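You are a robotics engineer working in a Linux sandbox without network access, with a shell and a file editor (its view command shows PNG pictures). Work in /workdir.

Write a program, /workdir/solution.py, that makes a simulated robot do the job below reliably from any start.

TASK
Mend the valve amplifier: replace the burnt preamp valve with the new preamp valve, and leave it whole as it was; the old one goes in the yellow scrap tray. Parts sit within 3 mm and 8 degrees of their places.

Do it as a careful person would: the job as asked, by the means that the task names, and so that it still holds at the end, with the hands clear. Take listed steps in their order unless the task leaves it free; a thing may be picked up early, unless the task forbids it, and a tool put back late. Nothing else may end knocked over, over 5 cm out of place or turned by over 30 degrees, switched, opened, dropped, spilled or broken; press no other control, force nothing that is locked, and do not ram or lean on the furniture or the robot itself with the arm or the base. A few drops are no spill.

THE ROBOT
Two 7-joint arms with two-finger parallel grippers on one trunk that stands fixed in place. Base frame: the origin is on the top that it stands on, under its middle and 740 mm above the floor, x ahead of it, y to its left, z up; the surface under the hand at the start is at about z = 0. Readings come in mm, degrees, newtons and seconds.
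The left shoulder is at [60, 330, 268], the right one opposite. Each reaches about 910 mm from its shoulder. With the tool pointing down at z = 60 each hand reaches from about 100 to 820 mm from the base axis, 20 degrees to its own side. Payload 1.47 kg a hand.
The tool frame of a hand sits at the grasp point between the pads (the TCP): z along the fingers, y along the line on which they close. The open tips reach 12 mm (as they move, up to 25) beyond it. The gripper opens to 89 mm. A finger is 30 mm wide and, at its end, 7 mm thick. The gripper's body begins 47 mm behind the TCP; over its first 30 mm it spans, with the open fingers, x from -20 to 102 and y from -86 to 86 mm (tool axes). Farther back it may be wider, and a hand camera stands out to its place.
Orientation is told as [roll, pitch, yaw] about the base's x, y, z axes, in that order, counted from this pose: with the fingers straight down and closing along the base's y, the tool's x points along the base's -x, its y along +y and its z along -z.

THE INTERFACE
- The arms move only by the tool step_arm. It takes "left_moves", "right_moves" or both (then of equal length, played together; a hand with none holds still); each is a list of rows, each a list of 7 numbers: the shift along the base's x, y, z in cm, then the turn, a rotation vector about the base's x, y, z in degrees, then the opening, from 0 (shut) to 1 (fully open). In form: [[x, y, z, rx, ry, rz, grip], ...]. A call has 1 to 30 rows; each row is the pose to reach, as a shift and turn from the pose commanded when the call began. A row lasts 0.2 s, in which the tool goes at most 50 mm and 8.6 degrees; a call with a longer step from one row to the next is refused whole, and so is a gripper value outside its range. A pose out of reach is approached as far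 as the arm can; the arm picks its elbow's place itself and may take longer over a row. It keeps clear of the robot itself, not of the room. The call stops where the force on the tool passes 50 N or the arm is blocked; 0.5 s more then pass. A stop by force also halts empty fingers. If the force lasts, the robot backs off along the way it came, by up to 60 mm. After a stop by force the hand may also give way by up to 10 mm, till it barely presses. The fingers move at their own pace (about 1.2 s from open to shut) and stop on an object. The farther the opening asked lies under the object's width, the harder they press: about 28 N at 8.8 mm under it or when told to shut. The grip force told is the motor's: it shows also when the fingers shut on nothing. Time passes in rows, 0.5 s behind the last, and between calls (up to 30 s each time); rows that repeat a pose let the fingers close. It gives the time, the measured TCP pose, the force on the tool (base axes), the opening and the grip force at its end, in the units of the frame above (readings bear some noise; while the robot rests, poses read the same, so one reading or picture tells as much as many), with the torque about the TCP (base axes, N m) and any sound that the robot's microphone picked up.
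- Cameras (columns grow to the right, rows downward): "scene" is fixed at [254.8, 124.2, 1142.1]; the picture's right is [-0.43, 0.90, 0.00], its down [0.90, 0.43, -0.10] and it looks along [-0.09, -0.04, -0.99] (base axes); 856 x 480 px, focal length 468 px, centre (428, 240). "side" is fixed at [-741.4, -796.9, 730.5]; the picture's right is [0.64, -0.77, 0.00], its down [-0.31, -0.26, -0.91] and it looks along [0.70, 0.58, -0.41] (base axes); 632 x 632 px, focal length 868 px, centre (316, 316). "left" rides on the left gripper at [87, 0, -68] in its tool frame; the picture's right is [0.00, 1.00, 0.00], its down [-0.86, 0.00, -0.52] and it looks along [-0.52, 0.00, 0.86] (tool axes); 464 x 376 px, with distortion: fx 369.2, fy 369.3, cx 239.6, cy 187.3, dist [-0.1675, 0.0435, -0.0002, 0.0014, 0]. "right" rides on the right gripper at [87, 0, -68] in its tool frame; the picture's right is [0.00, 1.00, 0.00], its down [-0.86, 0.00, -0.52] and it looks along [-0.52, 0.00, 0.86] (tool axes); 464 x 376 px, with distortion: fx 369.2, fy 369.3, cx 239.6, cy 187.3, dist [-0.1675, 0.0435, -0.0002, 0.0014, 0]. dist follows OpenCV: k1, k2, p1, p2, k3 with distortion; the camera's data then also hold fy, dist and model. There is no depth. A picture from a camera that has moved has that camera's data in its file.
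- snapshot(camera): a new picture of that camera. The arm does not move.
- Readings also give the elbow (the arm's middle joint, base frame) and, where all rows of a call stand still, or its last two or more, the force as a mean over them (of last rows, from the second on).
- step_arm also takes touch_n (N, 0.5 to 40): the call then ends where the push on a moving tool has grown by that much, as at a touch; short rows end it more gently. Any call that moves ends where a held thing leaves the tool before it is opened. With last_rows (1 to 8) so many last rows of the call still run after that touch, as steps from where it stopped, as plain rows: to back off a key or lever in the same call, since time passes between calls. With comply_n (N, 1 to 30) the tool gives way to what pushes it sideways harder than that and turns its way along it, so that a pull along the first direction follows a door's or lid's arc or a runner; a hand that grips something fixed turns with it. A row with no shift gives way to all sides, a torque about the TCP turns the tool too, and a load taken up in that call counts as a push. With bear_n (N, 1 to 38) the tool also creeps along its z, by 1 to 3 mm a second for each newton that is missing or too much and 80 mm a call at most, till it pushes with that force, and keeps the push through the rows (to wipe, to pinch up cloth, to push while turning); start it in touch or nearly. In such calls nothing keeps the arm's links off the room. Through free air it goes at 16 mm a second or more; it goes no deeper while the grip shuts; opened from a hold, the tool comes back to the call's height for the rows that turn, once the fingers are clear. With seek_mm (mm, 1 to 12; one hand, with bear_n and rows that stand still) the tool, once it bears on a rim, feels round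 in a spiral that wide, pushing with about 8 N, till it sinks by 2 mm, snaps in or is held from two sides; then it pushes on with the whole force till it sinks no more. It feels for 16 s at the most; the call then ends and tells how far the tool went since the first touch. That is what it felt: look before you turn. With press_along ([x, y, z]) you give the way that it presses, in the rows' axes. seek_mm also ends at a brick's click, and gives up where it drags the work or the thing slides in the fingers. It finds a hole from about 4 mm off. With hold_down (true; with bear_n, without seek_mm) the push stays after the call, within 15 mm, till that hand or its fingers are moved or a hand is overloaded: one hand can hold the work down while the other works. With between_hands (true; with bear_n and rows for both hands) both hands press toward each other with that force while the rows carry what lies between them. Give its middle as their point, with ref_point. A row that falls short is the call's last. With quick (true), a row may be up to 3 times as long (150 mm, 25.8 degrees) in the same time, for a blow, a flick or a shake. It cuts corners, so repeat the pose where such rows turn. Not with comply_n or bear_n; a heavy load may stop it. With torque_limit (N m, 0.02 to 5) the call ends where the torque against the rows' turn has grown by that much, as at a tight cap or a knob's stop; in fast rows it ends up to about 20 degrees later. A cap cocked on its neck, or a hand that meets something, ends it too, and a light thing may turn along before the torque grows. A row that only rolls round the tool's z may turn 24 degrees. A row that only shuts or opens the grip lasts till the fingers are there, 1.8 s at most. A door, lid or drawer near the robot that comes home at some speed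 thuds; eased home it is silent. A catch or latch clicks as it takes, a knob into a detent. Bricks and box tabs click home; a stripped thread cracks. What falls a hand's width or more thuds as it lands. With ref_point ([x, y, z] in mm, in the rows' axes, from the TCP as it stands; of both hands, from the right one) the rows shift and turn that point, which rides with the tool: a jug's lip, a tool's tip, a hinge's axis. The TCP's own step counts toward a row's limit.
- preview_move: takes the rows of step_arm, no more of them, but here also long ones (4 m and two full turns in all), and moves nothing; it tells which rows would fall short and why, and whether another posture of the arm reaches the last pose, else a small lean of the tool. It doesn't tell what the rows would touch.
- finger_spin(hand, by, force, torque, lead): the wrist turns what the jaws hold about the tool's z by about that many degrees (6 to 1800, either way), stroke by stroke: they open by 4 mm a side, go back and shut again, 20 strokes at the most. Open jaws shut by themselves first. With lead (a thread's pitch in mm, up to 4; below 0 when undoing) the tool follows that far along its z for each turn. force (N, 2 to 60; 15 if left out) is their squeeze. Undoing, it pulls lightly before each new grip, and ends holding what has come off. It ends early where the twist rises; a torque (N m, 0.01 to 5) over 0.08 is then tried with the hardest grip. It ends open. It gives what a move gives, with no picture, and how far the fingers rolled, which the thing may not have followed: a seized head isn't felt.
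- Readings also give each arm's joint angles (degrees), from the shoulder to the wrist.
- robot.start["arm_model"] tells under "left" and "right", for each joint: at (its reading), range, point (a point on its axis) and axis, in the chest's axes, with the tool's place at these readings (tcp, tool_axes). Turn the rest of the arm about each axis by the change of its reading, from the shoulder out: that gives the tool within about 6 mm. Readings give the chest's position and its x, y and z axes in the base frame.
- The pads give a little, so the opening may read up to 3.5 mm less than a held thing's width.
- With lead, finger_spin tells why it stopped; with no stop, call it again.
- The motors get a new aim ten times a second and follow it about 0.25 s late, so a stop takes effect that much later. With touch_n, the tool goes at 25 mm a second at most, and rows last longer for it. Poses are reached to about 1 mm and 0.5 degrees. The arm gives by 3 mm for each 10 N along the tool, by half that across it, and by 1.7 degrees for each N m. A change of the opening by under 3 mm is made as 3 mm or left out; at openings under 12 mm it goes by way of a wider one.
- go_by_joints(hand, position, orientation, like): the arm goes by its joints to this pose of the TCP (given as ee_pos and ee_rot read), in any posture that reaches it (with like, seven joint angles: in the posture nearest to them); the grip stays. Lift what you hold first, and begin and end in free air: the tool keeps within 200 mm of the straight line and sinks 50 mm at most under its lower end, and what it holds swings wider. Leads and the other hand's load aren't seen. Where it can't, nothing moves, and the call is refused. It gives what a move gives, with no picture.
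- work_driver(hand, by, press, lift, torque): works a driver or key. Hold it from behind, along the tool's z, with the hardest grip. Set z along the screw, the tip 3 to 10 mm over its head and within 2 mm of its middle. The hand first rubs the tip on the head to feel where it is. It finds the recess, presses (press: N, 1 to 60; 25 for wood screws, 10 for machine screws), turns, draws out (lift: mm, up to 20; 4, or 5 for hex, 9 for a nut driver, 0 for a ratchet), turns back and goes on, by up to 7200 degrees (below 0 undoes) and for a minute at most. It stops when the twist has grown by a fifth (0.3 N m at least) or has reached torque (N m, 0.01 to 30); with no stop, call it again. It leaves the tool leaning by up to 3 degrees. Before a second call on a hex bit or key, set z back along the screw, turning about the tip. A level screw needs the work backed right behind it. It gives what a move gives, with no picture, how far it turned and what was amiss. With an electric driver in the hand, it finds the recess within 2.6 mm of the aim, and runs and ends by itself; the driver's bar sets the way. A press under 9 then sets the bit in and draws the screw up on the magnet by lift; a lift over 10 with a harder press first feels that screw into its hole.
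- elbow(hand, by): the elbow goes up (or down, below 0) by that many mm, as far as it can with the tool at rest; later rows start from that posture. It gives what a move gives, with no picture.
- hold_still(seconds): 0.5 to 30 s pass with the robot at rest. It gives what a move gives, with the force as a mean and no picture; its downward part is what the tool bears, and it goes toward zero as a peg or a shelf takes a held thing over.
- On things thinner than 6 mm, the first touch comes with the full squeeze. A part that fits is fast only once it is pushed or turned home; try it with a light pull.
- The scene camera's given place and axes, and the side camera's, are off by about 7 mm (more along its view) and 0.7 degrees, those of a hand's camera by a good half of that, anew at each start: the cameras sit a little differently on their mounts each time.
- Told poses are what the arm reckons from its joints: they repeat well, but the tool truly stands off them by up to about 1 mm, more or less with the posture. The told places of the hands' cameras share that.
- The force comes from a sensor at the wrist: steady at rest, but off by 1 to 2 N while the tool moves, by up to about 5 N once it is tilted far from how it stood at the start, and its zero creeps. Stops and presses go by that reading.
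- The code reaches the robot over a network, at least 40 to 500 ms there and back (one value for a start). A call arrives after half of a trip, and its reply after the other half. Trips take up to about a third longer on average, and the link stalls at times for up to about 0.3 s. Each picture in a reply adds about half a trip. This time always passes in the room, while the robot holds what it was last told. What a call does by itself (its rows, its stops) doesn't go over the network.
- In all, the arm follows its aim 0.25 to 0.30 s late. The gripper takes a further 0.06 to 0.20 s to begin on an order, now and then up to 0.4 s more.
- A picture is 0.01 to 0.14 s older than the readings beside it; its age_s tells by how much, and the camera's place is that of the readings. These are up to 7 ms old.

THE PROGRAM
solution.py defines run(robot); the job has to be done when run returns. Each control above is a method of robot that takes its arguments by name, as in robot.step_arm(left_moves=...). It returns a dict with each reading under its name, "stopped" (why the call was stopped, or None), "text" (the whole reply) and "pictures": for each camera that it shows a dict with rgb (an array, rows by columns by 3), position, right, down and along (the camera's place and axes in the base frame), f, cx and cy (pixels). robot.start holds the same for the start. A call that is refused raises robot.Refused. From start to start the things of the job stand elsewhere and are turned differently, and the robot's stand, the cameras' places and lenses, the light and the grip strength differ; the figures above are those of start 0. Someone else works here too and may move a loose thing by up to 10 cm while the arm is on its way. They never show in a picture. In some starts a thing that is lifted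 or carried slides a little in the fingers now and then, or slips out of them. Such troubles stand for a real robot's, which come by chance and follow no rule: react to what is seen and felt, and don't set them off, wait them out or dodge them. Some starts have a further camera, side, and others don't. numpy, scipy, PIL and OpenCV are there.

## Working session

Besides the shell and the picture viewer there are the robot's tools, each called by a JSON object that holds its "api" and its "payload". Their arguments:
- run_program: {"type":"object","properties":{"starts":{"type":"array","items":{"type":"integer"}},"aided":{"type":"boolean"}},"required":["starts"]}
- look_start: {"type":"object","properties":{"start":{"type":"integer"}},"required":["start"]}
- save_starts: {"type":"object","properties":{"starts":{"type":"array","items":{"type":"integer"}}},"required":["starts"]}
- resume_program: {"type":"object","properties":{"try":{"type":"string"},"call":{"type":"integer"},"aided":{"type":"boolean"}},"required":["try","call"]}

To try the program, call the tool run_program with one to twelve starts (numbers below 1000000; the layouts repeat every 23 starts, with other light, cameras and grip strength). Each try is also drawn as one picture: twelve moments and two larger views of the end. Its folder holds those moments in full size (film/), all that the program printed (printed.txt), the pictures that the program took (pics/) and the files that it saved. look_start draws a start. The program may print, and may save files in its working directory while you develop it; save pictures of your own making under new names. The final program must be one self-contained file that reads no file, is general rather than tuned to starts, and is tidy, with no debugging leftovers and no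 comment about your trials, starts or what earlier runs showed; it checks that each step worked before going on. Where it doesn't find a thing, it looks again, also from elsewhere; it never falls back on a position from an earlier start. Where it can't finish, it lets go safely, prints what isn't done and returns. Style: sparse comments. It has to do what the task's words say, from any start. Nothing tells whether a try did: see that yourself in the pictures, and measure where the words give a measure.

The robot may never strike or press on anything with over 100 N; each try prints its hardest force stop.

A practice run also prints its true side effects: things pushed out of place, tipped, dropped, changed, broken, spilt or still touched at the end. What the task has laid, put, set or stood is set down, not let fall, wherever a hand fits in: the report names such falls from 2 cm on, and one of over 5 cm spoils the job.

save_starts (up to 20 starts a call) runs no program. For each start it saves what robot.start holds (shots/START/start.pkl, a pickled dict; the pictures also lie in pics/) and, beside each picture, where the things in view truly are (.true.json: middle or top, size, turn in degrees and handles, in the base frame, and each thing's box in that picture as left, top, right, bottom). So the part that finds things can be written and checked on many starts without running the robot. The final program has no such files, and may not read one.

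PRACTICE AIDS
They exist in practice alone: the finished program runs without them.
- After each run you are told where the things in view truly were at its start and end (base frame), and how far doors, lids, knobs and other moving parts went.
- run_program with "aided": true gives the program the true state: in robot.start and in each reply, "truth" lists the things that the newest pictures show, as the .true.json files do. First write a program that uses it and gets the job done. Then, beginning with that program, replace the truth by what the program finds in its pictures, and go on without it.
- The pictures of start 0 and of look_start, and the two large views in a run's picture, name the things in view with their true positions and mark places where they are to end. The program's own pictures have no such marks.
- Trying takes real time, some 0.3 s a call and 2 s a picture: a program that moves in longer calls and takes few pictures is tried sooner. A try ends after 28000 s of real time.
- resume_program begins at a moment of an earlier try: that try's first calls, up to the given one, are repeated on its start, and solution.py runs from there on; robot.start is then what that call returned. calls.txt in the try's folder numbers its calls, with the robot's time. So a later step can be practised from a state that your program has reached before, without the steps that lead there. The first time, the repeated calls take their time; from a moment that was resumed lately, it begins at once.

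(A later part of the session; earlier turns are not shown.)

{"api": "run_program", "payload": {"starts": [339,340,341,342,343,344,345,346,347,348,349,350], "aided": true}}

```text
start 339: the program ran to its end; ended at 681 s after 433 calls; force stops 0; side effects: none; picture: runs/057_start339/film.png
truly, at the start (base frame, mm): new preamp valve middle [131.0, -238.0, 39.0], turned 111.0 degrees; power valve middle [135.0, 20.0, 100.0], turned -90.0 degrees; rectifier valve middle [135.0, -36.0, 96.0], turned -90.0 degrees; valve cage middle [135.0, 20.0, 115.0], turned -90.0 degrees; yellow scrap tray top [265.0, -332.0, 4.0], turned 90.0 degrees; amplifier leaflet middle [445.0, 134.0, 133.0], turned -94.0 degrees; blue mini plug middle [374.0, -292.0, 5.0], turned 90.0 degrees; blue mini plug middle [374.0, -258.0, 5.0], turned 90.0 degrees; blue mini plug middle [374.0, -328.0, 5.0], turned 90.0 degrees; blue mini plug middle [374.0, -222.0, 5.0], turned 90.0 degrees; blue mini plug middle [374.0, -188.0, 5.0], turned 90.0 degrees; blue harness lead middle [449.0, -309.0, 2.0]; blue harness lead middle [449.0, -239.0, 2.0]; yellow scrap tray middle [265.0, -332.0, 13.0], turned -90.0 degrees; blue mini plug middle [374.0, -152.0, 5.0], turned 90.0 degrees; blue harness lead middle [449.0, -169.0, 2.0]
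truly, at the end (base frame, mm): new preamp valve middle [131.0, -238.0, 39.0], turned 111.0 degrees; power valve middle [135.0, 20.0, 100.0], turned -90.0 degrees; rectifier valve middle [135.0, -36.0, 96.0], turned -90.0 degrees; valve shield middle [236.0, 508.0, 31.0], turned -83.0 degrees; valve cage middle [295.0, 480.0, 55.0], turned -90.0 degrees; burnt preamp valve middle [135.0, 76.0, 89.0], turned -90.0 degrees; yellow scrap tray top [265.0, -332.0, 4.0], turned 90.0 degrees; valve amplifier middle [158.0, 20.0, 59.0], turned -90.0 degrees; amplifier leaflet middle [445.0, 134.0, 133.0], turned -94.0 degrees
Trouble: the arm was stopped on its way.
Trouble: the arm was stopped on its way.
Trouble: the shield is nowhere to be seen.
Trouble: the shield is nowhere to be seen.
Trouble: the shield is nowhere to be seen.
Trouble: the shield is nowhere to be seen.
Not done: put the shield back, put the cage back.

start 340: the program ran to its end; ended at 167 s after 101 calls; force stops 0; side effects: none; picture: runs/057_start340/film.png
truly, at the start (base frame, mm): new preamp valve middle [35.0, -217.0, 10.0], turned 95.0 degrees; power valve middle [135.0, 20.0, 100.0], turned -90.0 degrees; rectifier valve middle [135.0, -36.0, 96.0], turned -90.0 degrees; valve shield middle [135.0, 76.0, 89.0], turned -90.0 degrees; valve cage middle [135.0, 20.0, 115.0], turned -90.0 degrees; yellow scrap tray top [265.0, -332.0, 4.0], turned 90.0 degrees; amplifier leaflet middle [447.0, 123.0, 133.0], turned -94.0 degrees; blue mini plug middle [374.0, -222.0, 5.0], turned 90.0 degrees; blue mini plug middle [374.0, -258.0, 5.0], turned 90.0 degrees; blue mini plug middle [374.0, -188.0, 5.0], turned 90.0 degrees; blue mini plug middle [374.0, -292.0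, 5.0], turned 90.0 degrees; yellow scrap tray middle [265.0, -332.0, 13.0], turned -90.0 degrees; blue mini plug middle [374.0, -152.0, 5.0], turned 90.0 degrees; blue mini plug middle [374.0, -328.0, 5.0], turned 90.0 degrees; blue harness lead middle [449.0, -239.0, 2.0]; blue harness lead middle [449.0, -169.0, 2.0]
truly, at the end (base frame, mm): new preamp valve middle [35.0, -217.0, 10.0], turned 95.0 degrees; power valve middle [135.0, 20.0, 100.0], turned -90.0 degrees; rectifier valve middle [135.0, -36.0, 96.0], turned -90.0 degrees; valve shield middle [135.0, 76.0, 89.0], turned 125.0 degrees; valve cage middle [294.0, 483.0, 55.0], turned -90.0 degrees; burnt preamp valve middle [135.0, 76.0, 89.0], turned -90.0 degrees; yellow scrap tray top [265.0, -332.0, 4.0], turned 90.0 degrees; valve amplifier middle [158.0, 20.0, 59.0], turned -90.0 degrees; amplifier leaflet middle [447.0, 123.0, 133.0], turned -94.0 degrees; spare valve board middle [126.0, -211.0, 11.0], turned -80.0 degrees
Trouble: the arm was stopped on its way.
The amplifier is mended.

start 341: the program ran to its end; ended at 304 s after 167 calls; force stops 0; side effects: none; picture: runs/057_start341/film.png
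truly, at the start (base frame, mm): new preamp valve middle [195.0, -240.0, 10.0], turned 97.0 degrees; power valve middle [135.0, 20.0, 100.0], turned -90.0 degrees; rectifier valve middle [135.0, -36.0, 96.0], turned -90.0 degrees; valve shield middle [135.0, 76.0, 89.0], turned -90.0 degrees; valve cage middle [135.0, 20.0, 115.0], turned -90.0 degrees; yellow scrap tray top [265.0, -332.0, 4.0], turned 90.0 degrees; amplifier leaflet middle [443.0, 84.0, 133.0], turned -87.0 degrees; blue mini plug middle [374.0, -328.0, 5.0], turned 90.0 degrees; yellow scrap tray middle [265.0, -332.0, 13.0], turned -90.0 degrees; blue mini plug middle [374.0, -292.0, 5.0], turned 90.0 degrees; blue mini plug middle [374.0, -258.0, 5.0], turned 90.0 degrees; blue mini plug middle [374.0, -222.0, 5.0], turned 90.0 degrees; blue harness lead middle [449.0, -309.0, 2.0]; blue mini plug middle [374.0, -188.0, 5.0], turned 90.0 degrees; blue harness lead middle [449.0, -239.0, 2.0]; blue mini plug middle [374.0, -152.0, 5.0], turned 90.0 degrees
truly, at the end (base frame, mm): new preamp valve middle [195.0, -240.0, 10.0], turned 97.0 degrees; power valve middle [135.0, 20.0, 100.0], turned -90.0 degrees; rectifier valve middle [135.0, -36.0, 96.0], turned -90.0 degrees; valve shield middle [135.0, 76.0, 89.0], turned 10.0 degrees; valve cage middle [294.0, 483.0, 55.0], turned -90.0 degrees; burnt preamp valve middle [135.0, 76.0, 89.0], turned -90.0 degrees; yellow scrap tray top [265.0, -332.0, 4.0], turned 90.0 degrees; valve amplifier middle [158.0, 20.0, 59.0], turned -90.0 degrees; amplifier leaflet middle [443.0, 84.0, 133.0], turned -87.0 degrees; spare valve board middle [102.0, -213.0, 11.0], turned -91.0 degrees
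Trouble: the arm was stopped on its way.
The amplifier is mended.

start 342: the program ran to its end; ended at 183 s after 100 calls; force stops 0; side effects: none; picture: runs/057_start342/film.png
truly, at the start (base frame, mm): new preamp valve middle [108.0, -210.0, 27.0], turned 6.0 degrees; power valve middle [135.0, 70.0, 100.0], turned -90.0 degrees; rectifier valve middle [135.0, 14.0, 96.0], turned -90.0 degrees; valve shield middle [135.0, 126.0, 89.0], turned -90.0 degrees; valve cage middle [135.0, 70.0, 115.0], turned -90.0 degrees; yellow scrap tray top [265.0, -282.0, 4.0], turned 90.0 degrees; amplifier leaflet middle [444.0, 186.0, 133.0], turned -93.0 degrees; valve amplifier middle [158.0, 70.0, 59.0], turned -90.0 degrees; blue mini plug middle [374.0, -138.0, 5.0], turned 90.0 degrees; blue mini plug middle [374.0, -172.0, 5.0], turned 90.0 degrees; blue mini plug middle [374.0, -102.0, 5.0], turned 90.0 degrees
truly, at the end (base frame, mm): new preamp valve middle [108.0, -210.0, 27.0], turned 6.0 degrees; power valve middle [135.0, 70.0, 100.0], turned -90.0 degrees; rectifier valve middle [135.0, 14.0, 96.0], turned -90.0 degrees; valve shield middle [135.0, 126.0, 89.0], turned -172.0 degrees; valve cage middle [255.0, 530.0, 55.0], turned -90.0 degrees; burnt preamp valve middle [135.0, 126.0, 89.0], turned -90.0 degrees; yellow scrap tray top [265.0, -282.0, 4.0], turned 90.0 degrees; valve amplifier middle [158.0, 70.0, 59.0], turned -90.0 degrees; amplifier leaflet middle [444.0, 186.0, 133.0], turned -93.0 degrees; spare valve board middle [116.0, -149.0, 11.0], turned -98.0 degrees
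Trouble: the arm was stopped on its way.
The amplifier is mended.

start 343: the program ran to its end; ended at 794 s after 678 calls; force stops 0; side effects: none; picture: runs/057_start343/film.png
truly, at the start (base frame, mm): new preamp valve middle [146.0, -201.0, 39.0], turned 45.0 degrees; valve cage middle [135.0, 20.0, 115.0], turned -90.0 degrees; yellow scrap tray top [265.0, -332.0, 4.0], turned 90.0 degrees; amplifier leaflet middle [464.0, 131.0, 133.0], turned -85.0 degrees; blue mini plug middle [374.0, -222.0, 5.0], turned 90.0 degrees; blue mini plug middle [374.0, -188.0, 5.0], turned 90.0 degrees; blue mini plug middle [374.0, -258.0, 5.0], turned 90.0 degrees; blue mini plug middle [374.0, -292.0, 5.0], turned 90.0 degrees; blue mini plug middle [374.0, -152.0, 5.0], turned 90.0 degrees; blue mini plug middle [374.0, -328.0, 5.0], turned 90.0 degrees; yellow scrap tray middle [265.0, -332.0, 13.0], turned -90.0 degrees; valve amplifier middle [158.0, 20.0, 59.0], turned -90.0 degrees; blue harness lead middle [449.0, -239.0, 2.0]; blue harness lead middle [449.0, -169.0, 2.0]; blue harness lead middle [449.0, -309.0, 2.0]; spare valve board middle [110.0, -197.0, 11.0], turned -89.0 degrees
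truly, at the end (base frame, mm): new preamp valve middle [146.0, -201.0, 39.0], turned 45.0 degrees; power valve middle [135.0, 20.0, 100.0], turned -90.0 degrees; rectifier valve middle [135.0, -36.0, 96.0], turned -90.0 degrees; valve shield middle [135.0, 76.0, 90.0], turned -89.0 degrees; valve cage middle [294.0, 483.0, 55.0], turned -90.0 degrees; burnt preamp valve middle [135.0, 76.0, 89.0], turned -90.0 degrees; yellow scrap tray top [265.0, -332.0, 4.0], turned 90.0 degrees; spare valve board middle [110.0, -197.0, 11.0], turned -89.0 degrees; valve amplifier middle [158.0, 20.0, 59.0], turned -90.0 degrees; blue mini plug middle [374.0, -152.0, 5.0], turned 90.0 degrees; blue mini plug middle [374.0, -188.0, 5.0], turned 90.0 degrees; yellow scrap tray middle [265.0, -332.0, 13.0], turned -90.0 degrees; blue mini plug middle [374.0, -222.0, 5.0], turned 90.0 degrees; blue mini plug middle [374.0, -258.0, 5.0], turned 90.0 degrees; blue mini plug middle [374.0, -292.0, 5.0], turned 90.0 degrees; blue mini plug middle [374.0, -328.0, 5.0], turned 90.0 degrees
Trouble: the arm was stopped on its way.
Trouble: the shield is nowhere to be seen.
Trouble: the shield is nowhere to be seen.
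Trouble: the shield is nowhere to be seen.
Trouble: the shield is nowhere to be seen.
Trouble: the shield is nowhere to be seen.
Not done: take the shield off, put the burnt valve in the scrap tray, fit the new valve, put the shield back, put the cage back.

start 344: the program ran to its end; ended at 299 s after 182 calls; force stops 0; side effects: none; picture: runs/057_start344/film.png
truly, at the start (base frame, mm): new preamp valve middle [156.0, -260.0, 39.0], turned 83.0 degrees; valve cage middle [135.0, 20.0, 115.0], turned -90.0 degrees; yellow scrap tray top [265.0, -332.0, 4.0], turned 90.0 degrees; amplifier leaflet middle [459.0, 124.0, 133.0], turned -87.0 degrees; valve amplifier middle [158.0, 20.0, 59.0], turned -90.0 degrees; blue mini plug middle [374.0, -152.0, 5.0], turned 90.0 degrees; blue harness lead middle [449.0, -170.0, 2.0]; blue mini plug middle [374.0, -188.0, 5.0], turned 90.0 degrees; blue mini plug middle [374.0, -222.0, 5.0], turned 90.0 degrees; blue harness lead middle [449.0, -240.0, 2.0]; blue mini plug middle [374.0, -258.0, 5.0], turned 90.0 degrees
truly, at the end (base frame, mm): new preamp valve middle [156.0, -260.0, 39.0], turned 83.0 degrees; power valve middle [135.0, 20.0, 100.0], turned -90.0 degrees; rectifier valve middle [135.0, -36.0, 96.0], turned -90.0 degrees; valve shield middle [135.0, 76.0, 89.0], turned 12.0 degrees; valve cage middle [288.0, 492.0, 55.0], turned -90.0 degrees; burnt preamp valve middle [134.0, 76.0, 89.0], turned -90.0 degrees; yellow scrap tray top [265.0, -332.0, 4.0], turned 90.0 degrees; valve amplifier middle [158.0, 20.0, 59.0], turned -90.0 degrees; amplifier leaflet middle [459.0, 124.0, 133.0], turned -87.0 degrees; spare valve board middle [130.0, -218.0, 11.0], turned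 -85.0 degrees
Trouble: the arm was stopped on its way.
The amplifier is mended.

start 345: the program ran to its end; ended at 320 s after 185 calls; force stops 0; side effects: none; picture: runs/057_start345/film.png
truly, at the start (base frame, mm): new preamp valve middle [107.0, -235.0, 39.0], turned -140.0 degrees; valve cage middle [135.0, 20.0, 115.0], turned -90.0 degrees; yellow scrap tray top [265.0, -332.0, 4.0], turned 90.0 degrees; amplifier leaflet middle [458.0, 176.0, 133.0], turned -109.0 degrees; valve amplifier middle [158.0, 20.0, 59.0], turned -90.0 degrees; blue mini plug middle [374.0, -222.0, 5.0], turned 90.0 degrees; blue mini plug middle [374.0, -258.0, 5.0], turned 90.0 degrees; blue mini plug middle [374.0, -188.0, 5.0], turned 90.0 degrees; blue mini plug middle [374.0, -152.0, 5.0], turned 90.0 degrees; blue mini plug middle [374.0, -292.0, 5.0], turned 90.0 degrees
truly, at the end (base frame, mm): new preamp valve middle [107.0, -235.0, 39.0], turned -140.0 degrees; power valve middle [135.0, 20.0, 100.0], turned -90.0 degrees; rectifier valve middle [135.0, -36.0, 96.0], turned -90.0 degrees; valve shield middle [135.0, 76.0, 89.0], turned -36.0 degrees; valve cage middle [291.0, 489.0, 55.0], turned -90.0 degrees; burnt preamp valve middle [135.0, 76.0, 89.0], turned -90.0 degrees; yellow scrap tray top [265.0, -332.0, 4.0], turned 90.0 degrees; valve amplifier middle [158.0, 20.0, 59.0], turned -90.0 degrees; amplifier leaflet middle [458.0, 176.0, 133.0], turned -109.0 degrees; spare valve board middle [111.0, -202.0, 11.0], turned -77.0 degrees
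Trouble: the arm was stopped on its way.
The amplifier is mended.

start 346: the program ran to its end; ended at 160 s after 100 calls; force stops 0; side effects: none; picture: runs/057_start346/film.png
truly, at the start (base frame, mm): new preamp valve middle [131.0, -202.0, 39.0], turned -113.0 degrees; power valve middle [135.0, 20.0, 100.0], turned -90.0 degrees; rectifier valve middle [135.0, -36.0, 96.0], turned -90.0 degrees; valve shield middle [135.0, 76.0, 89.0], turned -90.0 degrees; valve cage middle [135.0, 20.0, 115.0], turned -90.0 degrees; yellow scrap tray top [265.0, -332.0, 4.0], turned 90.0 degrees; amplifier leaflet middle [460.0, 141.0, 133.0], turned -88.0 degrees; valve amplifier middle [158.0, 20.0, 59.0], turned -90.0 degrees; blue mini plug middle [374.0, -152.0, 5.0], turned 90.0 degrees; blue mini plug middle [374.0, -222.0, 5.0], turned 90.0 degrees; blue mini plug middle [374.0, -188.0, 5.0], turned 90.0 degrees; blue mini plug middle [374.0, -258.0, 5.0], turned 90.0 degrees; blue mini plug middle [374.0, -292.0, 5.0], turned 90.0 degrees; blue mini plug middle [374.0, -328.0, 5.0], turned 90.0 degrees; yellow scrap tray middle [265.0, -332.0, 13.0], turned -90.0 degrees; blue harness lead middle [449.0, -169.0, 2.0]
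truly, at the end (base frame, mm): new preamp valve middle [131.0, -202.0, 39.0], turned -113.0 degrees; power valve middle [135.0, 20.0, 100.0], turned -90.0 degrees; rectifier valve middle [135.0, -36.0, 96.0], turned -90.0 degrees; valve shield middle [135.0, 76.0, 89.0], turned -158.0 degrees; valve cage middle [294.0, 483.0, 55.0], turned -90.0 degrees; burnt preamp valve middle [135.0, 76.0, 89.0], turned -90.0 degrees; yellow scrap tray top [265.0, -332.0, 4.0], turned 90.0 degrees; valve amplifier middle [158.0, 20.0, 59.0], turned -90.0 degrees; amplifier leaflet middle [460.0, 141.0, 133.0], turned -88.0 degrees; spare valve board middle [88.0, -197.0, 11.0], turned -93.0 degrees
Trouble: the arm was stopped on its way.
The amplifier is mended.

start 347: the program ran to its end; ended at 163 s after 99 calls; force stops 0; side effects: none; picture: runs/057_start347/film.png
truly, at the start (base frame, mm): new preamp valve middle [115.0, -221.0, 39.0], turned 76.0 degrees; rectifier valve middle [135.0, 14.0, 96.0], turned -90.0 degrees; valve cage middle [135.0, 70.0, 115.0], turned -90.0 degrees; yellow scrap tray top [265.0, -282.0, 4.0], turned 90.0 degrees; blue mini plug middle [374.0, -138.0, 5.0], turned 90.0 degrees; blue mini plug middle [374.0, -172.0, 5.0], turned 90.0 degrees; amplifier leaflet middle [466.0, 230.0, 133.0], turned -84.0 degrees; blue mini plug middle [374.0, -102.0, 5.0], turned 90.0 degrees; blue mini plug middle [374.0, -208.0, 5.0], turned 90.0 degrees; blue mini plug middle [374.0, -242.0, 5.0], turned 90.0 degrees; blue harness lead middle [449.0, -119.0, 2.0]; blue harness lead middle [449.0, -189.0, 2.0]; blue mini plug middle [374.0, -278.0, 5.0], turned 90.0 degrees; blue harness lead middle [449.0, -259.0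, 2.0]; yellow scrap tray middle [265.0, -282.0, 13.0], turned -90.0 degrees; spare valve board middle [127.0, -186.0, 11.0], turned -105.0 degrees
truly, at the end (base frame, mm): new preamp valve middle [115.0, -221.0, 39.0], turned 76.0 degrees; power valve middle [135.0, 70.0, 100.0], turned -90.0 degrees; rectifier valve middle [135.0, 14.0, 96.0], turned -90.0 degrees; valve shield middle [135.0, 126.0, 89.0], turned 151.0 degrees; valve cage middle [255.0, 531.0, 55.0], turned -90.0 degrees; burnt preamp valve middle [135.0, 126.0, 89.0], turned -90.0 degrees; yellow scrap tray top [265.0, -282.0, 4.0], turned 90.0 degrees; valve amplifier middle [158.0, 70.0, 59.0], turned -90.0 degrees; amplifier leaflet middle [466.0, 230.0, 133.0], turned -84.0 degrees; spare valve board middle [127.0, -186.0, 11.0], turned -105.0 degrees
Trouble: the arm was stopped on its way.
The amplifier is mended.

start 348: the program ran to its end; ended at 129 s after 82 calls; force stops 0; side effects: none; picture: runs/057_start348/film.png
truly, at the start (base frame, mm): new preamp valve middle [148.0, -101.0, 27.0], turned -39.0 degrees; power valve middle [135.0, 70.0, 100.0], turned -90.0 degrees; rectifier valve middle [135.0, 14.0, 96.0], turned -90.0 degrees; valve shield middle [135.0, 126.0, 89.0], turned -90.0 degrees; valve cage middle [135.0, 70.0, 115.0], turned -90.0 degrees; yellow scrap tray top [265.0, -282.0, 4.0], turned 90.0 degrees; amplifier leaflet middle [450.0, 165.0, 133.0], turned -97.0 degrees; blue mini plug middle [374.0, -138.0, 5.0], turned 90.0 degrees; blue mini plug middle [374.0, -172.0, 5.0], turned 90.0 degrees; blue mini plug middle [374.0, -102.0, 5.0], turned 90.0 degrees; blue mini plug middle [374.0, -208.0, 5.0], turned 90.0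 degrees; blue mini plug middle [374.0, -242.0, 5.0], turned 90.0 degrees; blue harness lead middle [449.0, -119.0, 2.0]; blue harness lead middle [449.0, -189.0, 2.0]; blue mini plug middle [374.0, -278.0, 5.0], turned 90.0 degrees; blue harness lead middle [449.0, -259.0, 2.0]
truly, at the end (base frame, mm): new preamp valve middle [148.0, -101.0, 27.0], turned -39.0 degrees; power valve middle [135.0, 70.0, 100.0], turned -90.0 degrees; rectifier valve middle [135.0, 14.0, 96.0], turned -90.0 degrees; valve shield middle [135.0, 126.0, 89.0], turned -90.0 degrees; valve cage middle [254.0, 531.0, 55.0], turned -90.0 degrees; burnt preamp valve middle [135.0, 126.0, 89.0], turned -90.0 degrees; yellow scrap tray top [265.0, -282.0, 4.0], turned 90.0 degrees; valve amplifier middle [158.0, 70.0, 59.0], turned -90.0 degrees; amplifier leaflet middle [450.0, 165.0, 133.0], turned -97.0 degrees; spare valve board middle [92.0, -160.0, 11.0], turned -92.0 degrees
Trouble: the arm was stopped on its way.
The amplifier is mended.

start 349: the program ran to its end; ended at 355 s after 188 calls; force stops 0; side effects: none; picture: runs/057_start349/film.png
truly, at the start (base frame, mm): new preamp valve middle [142.0, -214.0, 27.0], turned 44.0 degrees; power valve middle [135.0, 70.0, 100.0], turned -90.0 degrees; rectifier valve middle [135.0, 14.0, 96.0], turned -90.0 degrees; valve cage middle [135.0, 70.0, 115.0], turned -90.0 degrees; yellow scrap tray top [265.0, -282.0, 4.0], turned 90.0 degrees; amplifier leaflet middle [453.0, 154.0, 133.0], turned -87.0 degrees; valve amplifier middle [158.0, 70.0, 59.0], turned -90.0 degrees; blue mini plug middle [374.0, -102.0, 5.0], turned 90.0 degrees; blue mini plug middle [374.0, -172.0, 5.0], turned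 90.0 degrees; blue mini plug middle [374.0, -208.0, 5.0], turned 90.0 degrees; blue mini plug middle [374.0, -138.0, 5.0], turned 90.0 degrees; blue harness lead middle [449.0, -119.0, 2.0]; blue mini plug middle [374.0, -242.0, 5.0], turned 90.0 degrees; blue mini plug middle [374.0, -278.0, 5.0], turned 90.0 degrees
truly, at the end (base frame, mm): new preamp valve middle [142.0, -214.0, 27.0], turned 44.0 degrees; power valve middle [135.0, 70.0, 100.0], turned -90.0 degrees; rectifier valve middle [135.0, 14.0, 96.0], turned -90.0 degrees; valve shield middle [135.0, 126.0, 89.0], turned 54.0 degrees; valve cage middle [255.0, 531.0, 55.0], turned -90.0 degrees; burnt preamp valve middle [135.0, 126.0, 89.0], turned -90.0 degrees; yellow scrap tray top [265.0, -282.0, 4.0], turned 90.0 degrees; valve amplifier middle [158.0, 70.0, 59.0], turned -90.0 degrees; amplifier leaflet middle [453.0, 154.0, 133.0], turned -87.0 degrees; spare valve board middle [90.0, -156.0, 11.0], turned -84.0 degrees
Trouble: the arm was stopped on its way.
The amplifier is mended.

start 350: the program ran to its end; ended at 241 s after 170 calls; force stops 0; side effects: none; picture: runs/057_start350/film.png
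truly, at the start (base frame, mm): new preamp valve middle [112.0, -139.0, 24.0], turned 14.0 degrees; power valve middle [135.0, 20.0, 100.0], turned -90.0 degrees; rectifier valve middle [135.0, -36.0, 96.0], turned -90.0 degrees; valve shield middle [135.0, 76.0, 89.0], turned -90.0 degrees; valve cage middle [135.0, 20.0, 115.0], turned -90.0 degrees; yellow scrap tray top [265.0, -332.0, 4.0], turned 90.0 degrees; amplifier leaflet middle [443.0, 118.0, 133.0], turned -92.0 degrees; valve amplifier middle [158.0, 20.0, 59.0], turned -90.0 degrees; blue mini plug middle [374.0, -152.0, 5.0], turned 90.0 degrees; blue harness lead middle [449.0, -169.0, 2.0]; blue mini plug middle [374.0, -188.0, 5.0], turned 90.0 degrees; blue mini plug middle [374.0, -222.0, 5.0], turned 90.0 degrees; blue harness lead middle [449.0, -239.0, 2.0]; yellow scrap tray middle [265.0, -332.0, 13.0], turned -90.0 degrees; blue mini plug middle [374.0, -258.0, 5.0], turned 90.0 degrees; blue mini plug middle [374.0, -292.0, 5.0], turned 90.0 degrees
truly, at the end (base frame, mm): new preamp valve middle [112.0, -139.0, 24.0], turned 14.0 degrees; power valve middle [135.0, 20.0, 100.0], turned -90.0 degrees; rectifier valve middle [135.0, -36.0, 96.0], turned -90.0 degrees; valve shield middle [135.0, 76.0, 89.0], turned -140.0 degrees; valve cage middle [291.0, 489.0, 55.0], turned -90.0 degrees; burnt preamp valve middle [135.0, 76.0, 89.0], turned -90.0 degrees; yellow scrap tray top [265.0, -332.0, 4.0], turned 90.0 degrees; valve amplifier middle [158.0, 20.0, 59.0], turned -90.0 degrees; amplifier leaflet middle [443.0, 118.0, 133.0], turned -92.0 degrees; spare valve board middle [88.0, -213.0, 11.0], turned -89.0 degrees
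Trouble: the arm was stopped on its way.
The amplifier is mended.
```

```bash
cd /workdir/dev; ls; cat mk.sh; wc -l p*.py; ls ../runs | tail -15
```

```text
a1.py
a2.py
a3.py
a4.py
a5.py
arm.py
base.py
cagesets.py
cam.py
cases.py
cs.pkl
cs2.pkl
dbg.py
ds.py
e1.py
e2.py
e3.py
e4.py
e5.py
fin.py
hook_cage.py
hook_cage2.py
hook_drop.py
hook_flip.py
hook_res.py
hook_shield.py
hook_topple.py
kin.py
labels.py
lg.sh
ls.sh
mk.sh
mont.py
old
p1_core.py
p1_looks.py
p2_view.py
p3_room.py
p3_sparts.py
p3_tfind.py
p3_ucage.py
p4_job.py
p5_steps.py
q.py
res.sh
rodlab.py
signs.py
signs2.py
state1031.pkl
sub.py
summ.py
t_cage.py
t_cf.py
t_cf2.py
t_cf3.py
t_cf4.py
t_cf5.py
t_clut.py
t_col.py
t_cs.py
t_cs2.py
t_fit.py
t_flip.py
t_gauge.py
t_gauge2.py
t_gauge3.py
t_gauge4.py
t_l5.py
t_map.py
t_mc.py
t_mc2.py
t_mc3.py
t_mount.py
t_mouth.py
t_mouth2.py
t_opt.py
t_pitch.py
t_reach.py
t_side.py
t_stripe.py
t_up.py
t_yaw.py
train1.py
train2.py
train_s.py
#!/bin/bash
cd /workdir/dev; cat p1_*.py p2_view.py p3_*.py p4_job.py p5_steps.py dbg.py $1 > ../solution.py; python3 -m py_compile ../solution.py
  208 p1_core.py
    9 p1_looks.py
  163 p2_view.py
   91 p3_room.py
  218 p3_sparts.py
  168 p3_tfind.py
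   60 p3_ucage.py
  312 p4_job.py
  399 p5_steps.py
 1628 total
054_start1035
055_start1031
056_start1031
057_start339
057_start340
057_start341
057_start342
057_start343
057_start344
057_start345
057_start346
057_start347
057_start348
057_start349
057_start350
```

```bash
cd /workdir/dev; cat p4_job.py
```

```text
class Worker:
    """The left arm with its camera: looking, travelling, picking up and setting down."""

    def __init__(self, robot):
        self.robot, self.room = robot, Room()
        self.arm, self.other = Arm(robot, 'left'), Arm(robot, 'right')
        picture, arm, room = robot.start['pictures']['left'], self.arm, self.room
        self.told = arm.rot.T @ (picture['position'] - arm.pos), arm.rot.T @ camera_axes(picture)
        self.mount, self.grey, self.floor = self.told, 0., 300
        self.held = self.in_hand = None
        feet = arm.shoulder, self.other.shoulder
        room.put('robot', *(room.disc(foot, 48, 900) for foot in feet), room.disc(np.zeros(3), 46, 45),
                 room.block(Pose([-9, 0, 0]), (81, 25), 100), room.block(Pose([-100, 0, 0]), (90, 25), 900))
        room.put('berth', *(room.disc(foot - [back, 0, 0], 63 - back / 3, 900) for foot in feet for back in (0, 45)))

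    def take(self):
        picture = self.robot.snapshot(camera='left')['pictures']['left']
        return picture, self.arm.pos, camera_axes(picture) @ self.told[1].T

    def view(self):
        return View(*self.take(), self.mount, self.arm.width, self.grey)

    def hull(self, opening, margin):
        """Points on the hand in tool axes; its body gets a wider margin than the fingers."""
        return np.concatenate([box_points(low - margin - 3 * (i > 5), high + margin + 3 * (i > 5), 9 if i < 6 else 18)
                               for i, (low, high) in enumerate(hand_boxes(opening))])

    def forearm_lift(self, p, T):
        points = self.arm.forearm(p, T)
        heights = self.room.at(points)
        return (heights * (heights < TALL) - points[:, 2]).max()

    def fits(self, p, T, hull, room, wrist_range=160):
        return (p[0] > room.EDGE and self.arm.may_reach(p, T, wrist_range)
                and room.depth(p + hull @ T.T) < 0 and self.forearm_lift(p, T) < 0)

    def routes(self, p, T):
        """Rows to a pose that pass over the things on the table and round the robot's own columns."""
        arm, held = self.arm, self.held
        hull = self.hull(held.span if held else arm.grip, 10)
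        if held:
            hull = np.r_[hull, self.in_hand(held.points(9, 10))]
        step = np.clip(np.linalg.norm(p - arm.p) / 24, .1, 8)
        poses = [(arm.p, arm.T)] + arm.path(arm.p, arm.T, p, T, step, 2.5, arm.twist_to(p, T))
        straight, share = np.array([q for q, _ in poses]), np.linspace(0, 1, len(poses))
        ends = (straight[[0, -1]] - arm.shoulder) @ [1, 1j, 0]
        arc = np.linspace(*abs(ends), len(poses)) * np.exp(1j * np.linspace(*np.angle(ends), len(poses)))
        arc = np.c_[arm.shoulder[:2] + np.c_[arc.real, arc.imag], straight[:, 2]]
        bows = (0, 0), (45, 0), (90, 0), (140, 0), (0, 45), (0, 110), (0, -45), (60, 60), (60, -60), (-40, 0)
        floor, sag = (held.FLOOR, 14) if held else (self.floor, 0)
        floor *= np.linalg.norm((p - arm.p)[:2]) > 50
        wide, tracks = self.room.widened(6), []
        for track in [straight + np.sin(np.pi * share)[:, None] * [*bow, 0] for bow in bows] + [arc]:
            points = np.array([q + hull @ R.T for q, (_, R) in zip(track, poses)])
            heights = self.room.at(points)
            lift = np.maximum((np.maximum(heights * (heights < TALL) + sag, floor) - points[..., 2]).max(1), 0)
            lift = np.maximum(lift, [self.forearm_lift(q, R) for q, (_, R) in zip(track, poses)])
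            crowded = (heights > TALL).sum() / 3 + (wide.at(points) > TALL).sum() / 15
            tracks.append((crowded + np.linalg.norm(track - straight, axis=1).max() / 4 + lift.max(), track, lift))
        for _, track, lift in sorted(tracks, key=itemgetter(0))[:3]:
            away = abs(np.arange(len(poses)) - np.arange(len(poses))[:, None])
            track[:, 2] = (track[:, 2] + lift - 8 * np.maximum(away - 2, 0)).max(1)
            fine = [(q, R) for q, (_, R) in zip(track, poses)]
            fine = arm.path(arm.p, arm.T, *fine[0], 8, 2.5) + fine + arm.path(*fine[-1], p, T, 8, 2.5)
            yield thin_out([(arm.p, arm.T)] + fine, 44) + [(p, T)] * 2

    def travel(self, p, T, then=None):
        """Goes to a pose if there is a way, and if the place then is in reach from there."""
        self.arm.raise_elbow()
        for rows in self.routes(np.array(p, float), T):
            if self.arm.reaches(rows + ([] if then is None else [(then, T)])):
                check(self.arm.follow(rows), 'the arm was stopped on its way')
                return True
        return False

    def aim(self, target, yaw, distance, pitch=0.):
        T = tool(yaw, pitch)
        return target - T @ (self.mount[0] + distance * self.mount[1][:, 2]), T

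    def look_round(self, target, distance, count=3):
        """Views of a point from sides as different as the room allows."""
        arm, room, hull, options = self.arm, self.room, self.hull(self.arm.grip, 10), []
        ring = circle(target, UP, 6, 4)
        ring[:, 2] = np.maximum(ring[:, 2], np.minimum(room.at(ring), target[2] + 35))
        for side in range(0, 360, 15):
            for farther, skew, slant in product((0, 45, 100), (0, 35, -35), (30, 21, 40)):
                eye = target + spin([0, 0, side]) @ spin([0, -slant, 0]) @ UP * (distance + farther)
                T = tool(side + skew)
                p = eye - T @ self.mount[0]
                if self.fits(p, T, hull, room, 150) and room.in_sight(eye, ring).all():
                    options.append((arm.wrist_angle(p, T) - skew, p, T))
                    break
        if not options:
            return []
        angles = np.array([option[0] for option in options])
        span = min(np.ptp(angles), 85 * (count - 1))
        now = arm.wrist_angle(arm.p, arm.T)
        middle = np.clip(now, angles.min() + span / 2, angles.max() - span / 2)
        views, used = [], []
        for wanted in middle + np.linspace(-.5, .5, count) * span * (1 if now < middle else -1):
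            for _ in range(min(8, len(options))):
                options.sort(key=lambda o: abs(o[0] - wanted) + 150 * sum(abs(o[0] - a) < 35 for a in used))
                angle, p, T = options.pop(0)
                if self.travel(p, T):
                    views.append(self.view())
                    used.append(angle)
                    break
        return views

    def places_round(self, point):
        """Where to look for a thing last known at a point: there, and then farther and farther afield."""
        places = [np.array([x, y, 25.]) for x, y in product((40, 250, 460), (-420, -210, 0, 210, 420, 630))]
        places = [place for place in places if np.linalg.norm(place - point) > 90 and self.room.at(place) < TALL]
        return [point] + sorted(places, key=lambda place: np.linalg.norm(place - point))[:7]

    def leads(self, rod):
        """Points that are worth a close look for a rod."""
        if not rod.lost:
            yield rod.middle(), []
        for place in self.places_round(rod.middle()):
            self.room.put(rod.name)
            log('TAG', rod.name, 'far')
            views, tried = self.look_round(place, 340), []
            if not views:
                continue
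            finder = Finder(rod, views, self.room, place)
            for guess, score in zip(*finder.search(190)):
                if score > -3 and len(tried) < 2 and all(np.linalg.norm(guess[:2] - other) > 40 for other in tried):
                    tried.append(guess[:2])
                    log('lead', guess, score)
                    rod.pose = finder.pose(guess)
                    self.room.stamp(rod)
                    yield rod.middle(), views

    def locate_rod(self, rod, count):
        best, rod.marked = (-3, rod.pose, None), False
        self.arm.move(grip=rod.width + 30)
        for doubts, (point, far) in enumerate(self.leads(rod)):
            log('TAG', rod.name, 'near')
            views = self.look_round(point, 210, count)
            if not views:
                continue
            guesses = Finder(rod, views + far, self.room, point).search(45)[0][:1]
            finder = Finder(rod, views, self.room, point)
            if guesses[0, 4] == 90:
                guesses = np.r_[guesses, finder.guess(finder.pose(guesses[0]).moved(0, 0, rod.length) @ Pose(R=DOWN))]
            guesses, scores = finder.refine(guesses.repeat(6, 0), 4, 1.)
            log('found', guesses[0], scores[0])
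            best = max(best, (scores[0], finder.pose(guesses[0]), views), key=itemgetter(0))
            if best[0] > max(-.8 - doubts, -2.5):
                break
        _, rod.pose, views = best
        rod.lost = not views
        self.room.put(rod.name)
        check(views, f'the {rod.name} is nowhere to be seen')
        self.room.stamp(rod)
        return views

    def grip_options(self, part):
        """Cost, width, opening, place, axes and height of approach of each grip that the room allows."""
        arm, room, grasps = self.arm, self.room.without(part.name), part.grasps()
        wide, now = room.widened(1), arm.wrist_angle(arm.p, arm.T)
        tiers = (18, 1.5, room, 0), (11, 1.5, room, 30), (8, 0, room, 120), (8, 0, room.without_margins(), 400)
        for span, (play, margin, room, surcharge) in product({grasp[1] for grasp in grasps}, tiers):
            hull = self.hull(span + play, margin)
            for cost, width, p, T in grasps:
                if width == span and self.fits(p, T, hull, room, 178):
                    points, wrist = p + hull @ T.T, arm.wrist_angle(p, T)
                    overlap = wide.at(points) - points[:, 2]
                    cost += surcharge + abs(wrist - now) / 400 + 50 * (abs(wrist) > 165)
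                    cost += 30 * np.log1p(6 * (overlap > 0).sum())
                    cost += 200 * sum(np.linalg.norm(p - q) < 8 and (T * R).sum() > 2.9 for q, R in part.misses)
                    yield cost, span, span + play, p, T, max(HOVER, overlap[overlap < TALL / 2].max() + 8)

    def reach_for(self, part):
        """Brings the open hand over the best grip, and returns its place."""
        tried = []
        for _, part.span, opening, p, T, height in sorted(self.grip_options(part), key=itemgetter(0)):
            if len(tried) < 40 and (opening, id(T)) not in tried:
                tried.append((opening, id(T)))
                if opening != self.arm.grip:
                    self.arm.move(grip=opening)
                if self.travel(p + height * part.way_out(T), T, then=p):
                    log('grasp', _, opening, p, rotvec(T @ DOWN), height)
                    return p
        part.lost = True
        raise Trouble(f'the {part.name} is out of reach')

    def holds(self, part):
        return self.arm.width > max(part.span - 3, .5)

    def take_hold(self, part, p, T):
        arm, way = self.arm, part.way_out(T)
        part.misses.append((p, T))
        arm.move(p + way * (arm.p[2] - p[2]) / way[2], T, rest=1)
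        arm.move(p, step=5, rest=1, touch_n=4)
        check(np.linalg.norm(arm.pos - p) < 4, f'the fingers met something over the {part.name}')
        arm.move(grip=0)
        check(self.holds(part) and arm.width < part.span + 3, f'the fingers missed the {part.name}')
        part.misses.clear()

    def carry(self, part, height):
        arm = self.arm
        self.held, self.in_hand = part, Pose(arm.pos, arm.T).inverse() @ part.pose
        self.room.put(part.name)
        check(arm.follow([(arm.p + UP * z, arm.T) for z in np.r_[2:16:2, 20:height:8, height]]),
              f'the {part.name} did not come up')

    def follow_held(self):
        self.held.pose = Pose(self.arm.pos, self.arm.T) @ self.in_hand

    def gauge(self, view):
        """Measures again how the held part sits in the fingers."""
        part, hand = self.held, Pose(self.arm.pos, self.arm.T)
        self.follow_held()
        pivot = Pose(part.pose([0, 0, part.length]), hand.R)
        unmoved = part.refit([view], np.divide(part.CARRIED, 6), pivot, (3, 2))[1]
        fits = [part.refit([view], part.CARRIED, pivot, NEAR, slide) for slide in range(0, 17, 4)]
        pose, share = max(*fits, part.refit([view], part.CARRIED, pivot, FAR), key=itemgetter(1))
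        check(share > .35, f'the {part.name} is askew in the fingers')
        slid = pose.gap(part.pose) > 3.5 or np.linalg.norm(rotvec(pose.R @ part.pose.R.T)) > 2
        if isinstance(part, Valve) or (slid and share > unmoved + .1):
            self.in_hand = hand.inverse() @ pose

    def pose_for(self, pose):
        """The tool pose that brings the held part to a pose."""
        hand = pose @ self.in_hand.inverse()
        return hand.p, hand.R

    def let_go(self):
        arm, part = self.arm, self.held
        self.follow_held()
        arm.move(grip=part.span + 14)
        self.held, part.lost = None, part.span != part.width
        self.room.stamp(part)
        above, way = part.pose(part.points(99))[:, 2].max() - arm.p[2] + 36, part.way_out(arm.T)
        arm.move(arm.p + way * max(above, HOVER) / way[2], step=12, rest=1)

    def lower(self, p, force, play=8):
        """Goes down until the held part touches; tells how far that was above the expected height."""
        arm = self.arm
        arm.move(p - UP * play, step=3, touch_n=force)
        check(self.holds(self.held), f'the {self.held.name} slipped out')
        return arm.pos[2] - p[2] if 'changed by as much' in arm.text else -np.inf

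    def free_spots(self, half, near):
        """Places on the bare table for a rectangle in line with a pose, the nearest to it first."""
        room = self.room
        taken = ~room.bare | (room.top > 0)
        n = int(np.hypot(*half) / room.CELL) + 1
        offsets = room.CELL * np.moveaxis(np.mgrid[-n:n + 1, -n:n + 1], 0, -1)
        inside = np.float32((abs(offsets @ near.R[:2, :2]) <= half).all(-1))
        blocked = cv2.filter2D(np.float32(taken), -1, inside)
        elbow_room = ndimage.distance_transform_edt(room.top < 40) * room.CELL
        reach = np.linalg.norm(room.xy - self.arm.shoulder[:2], axis=-1)
        cost = np.linalg.norm(room.xy - near.p[:2], axis=-1) + 4 * np.maximum(95 - elbow_room, 0) + 5 * blocked
        cost += 2 * np.maximum(280 - reach, 0) + 1e3 * ((reach < 215) | (reach > 700) | (room.xy[..., 0] < 100))
        for _ in range(10):
            spot = room.xy.reshape(-1, 2)[cost.argmin()]
            yield Pose(np.r_[spot, 0], near.R)
            cost[np.linalg.norm(room.xy - spot, axis=-1) < 50] = 1e6

    def ways_down(self, hull, stand):
        """Tool poses that put the held part on the origin, turned every way: one list for standing, one for lying."""
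        part = self.held
        if not isinstance(part, Rod):
            hand = self.in_hand.inverse()
            if part.span == part.WALL:
                hand = part.rolled(120, hand.p[0]) @ hand
            elif hand.R[2, 2] > -.3:
                hand = part.rolled(90, -hand.R[0, 2]) @ hand
            return [[hand], [Pose().moved(0, 0, 0, yaw) @ hand for yaw in range(0, 360, 15) if part.span != part.width]]
        x, _, z = self.in_hand.R[:, 2]
        lean, ways = np.degrees(np.arctan2(x, -z)), []
        pitches = [lean, lean - 90 * np.sign(lean)] if part.span == part.width else [0]
        for pitch in pitches if stand else sorted(pitches, key=abs):
            R = tool(0, pitch) @ self.in_hand.R
            lying = R[2, 2] < .7
            hand = Pose(UP * lying * part.width / 2 - R[:, 2] * [1, 1, 0] * part.length / 2, R) @ self.in_hand.inverse()
            hand.p[2] += lying * np.clip(.5 - hand(hull)[:, 2].min(), 0, 14)
            ways.append([Pose().moved(0, 0, 0, yaw) @ hand for yaw in range(0, 360, 15) if abs(pitch) < 72])
        return ways

    def set_down(self, spots, stand=True):
        arm, part, wide = self.arm, self.held, self.room.widened(8)
        hull, now = self.hull(part.span + 14, 1), arm.wrist_angle(arm.p, arm.T)
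        for hands, spot in product(self.ways_down(hull, stand), spots):
            options = []
            for p, T in (((spot @ hand).p, (spot @ hand).R) for hand in hands):
                wrist, steep = arm.wrist_angle(p, T), T[2, 2] > -.85
                # A steeply tilted hand has to point across the arm, or the elbow swings out.
                across = abs(wrap(wrist + 90 * round(T[2, 1])))
                awkward = steep and (across < 80 or wide.depth(arm.forearm(p, T)) > 0)
                if not awkward and self.fits(p, T, hull, self.room):
                    cost = abs(across - 115) if steep else abs(wrist - now) + abs(wrist) / 2
                    # A rod is easiest to stand up when it lies with its head toward the arm.
                    outward = T @ self.in_hand.R[:, 2] @ unit((p - arm.shoulder) * [1, 1, 0])
                    options.append((cost + 400 * stand * outward, steep, p, T))
            for _, steep, p, T in sorted(options, key=itemgetter(0))[:5]:
                plumb = tool(swing_twist(T)[1])
                if steep and not (self.travel(p + UP * 230, plumb) and self.travel(p + UP * 200, T, then=p)):
                    continue
                if self.travel(p + UP * 35, T, then=p):
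                    slid = self.lower(p, 2, 26)
                    if abs(slid) < 33:
                        self.in_hand = Pose(-UP @ T * max(slid - 2, 0)) @ self.in_hand
                        return self.let_go()
                    arm.move(p + UP * HOVER)
                    break
        raise Trouble(f'there is no place for the {part.name}')
```

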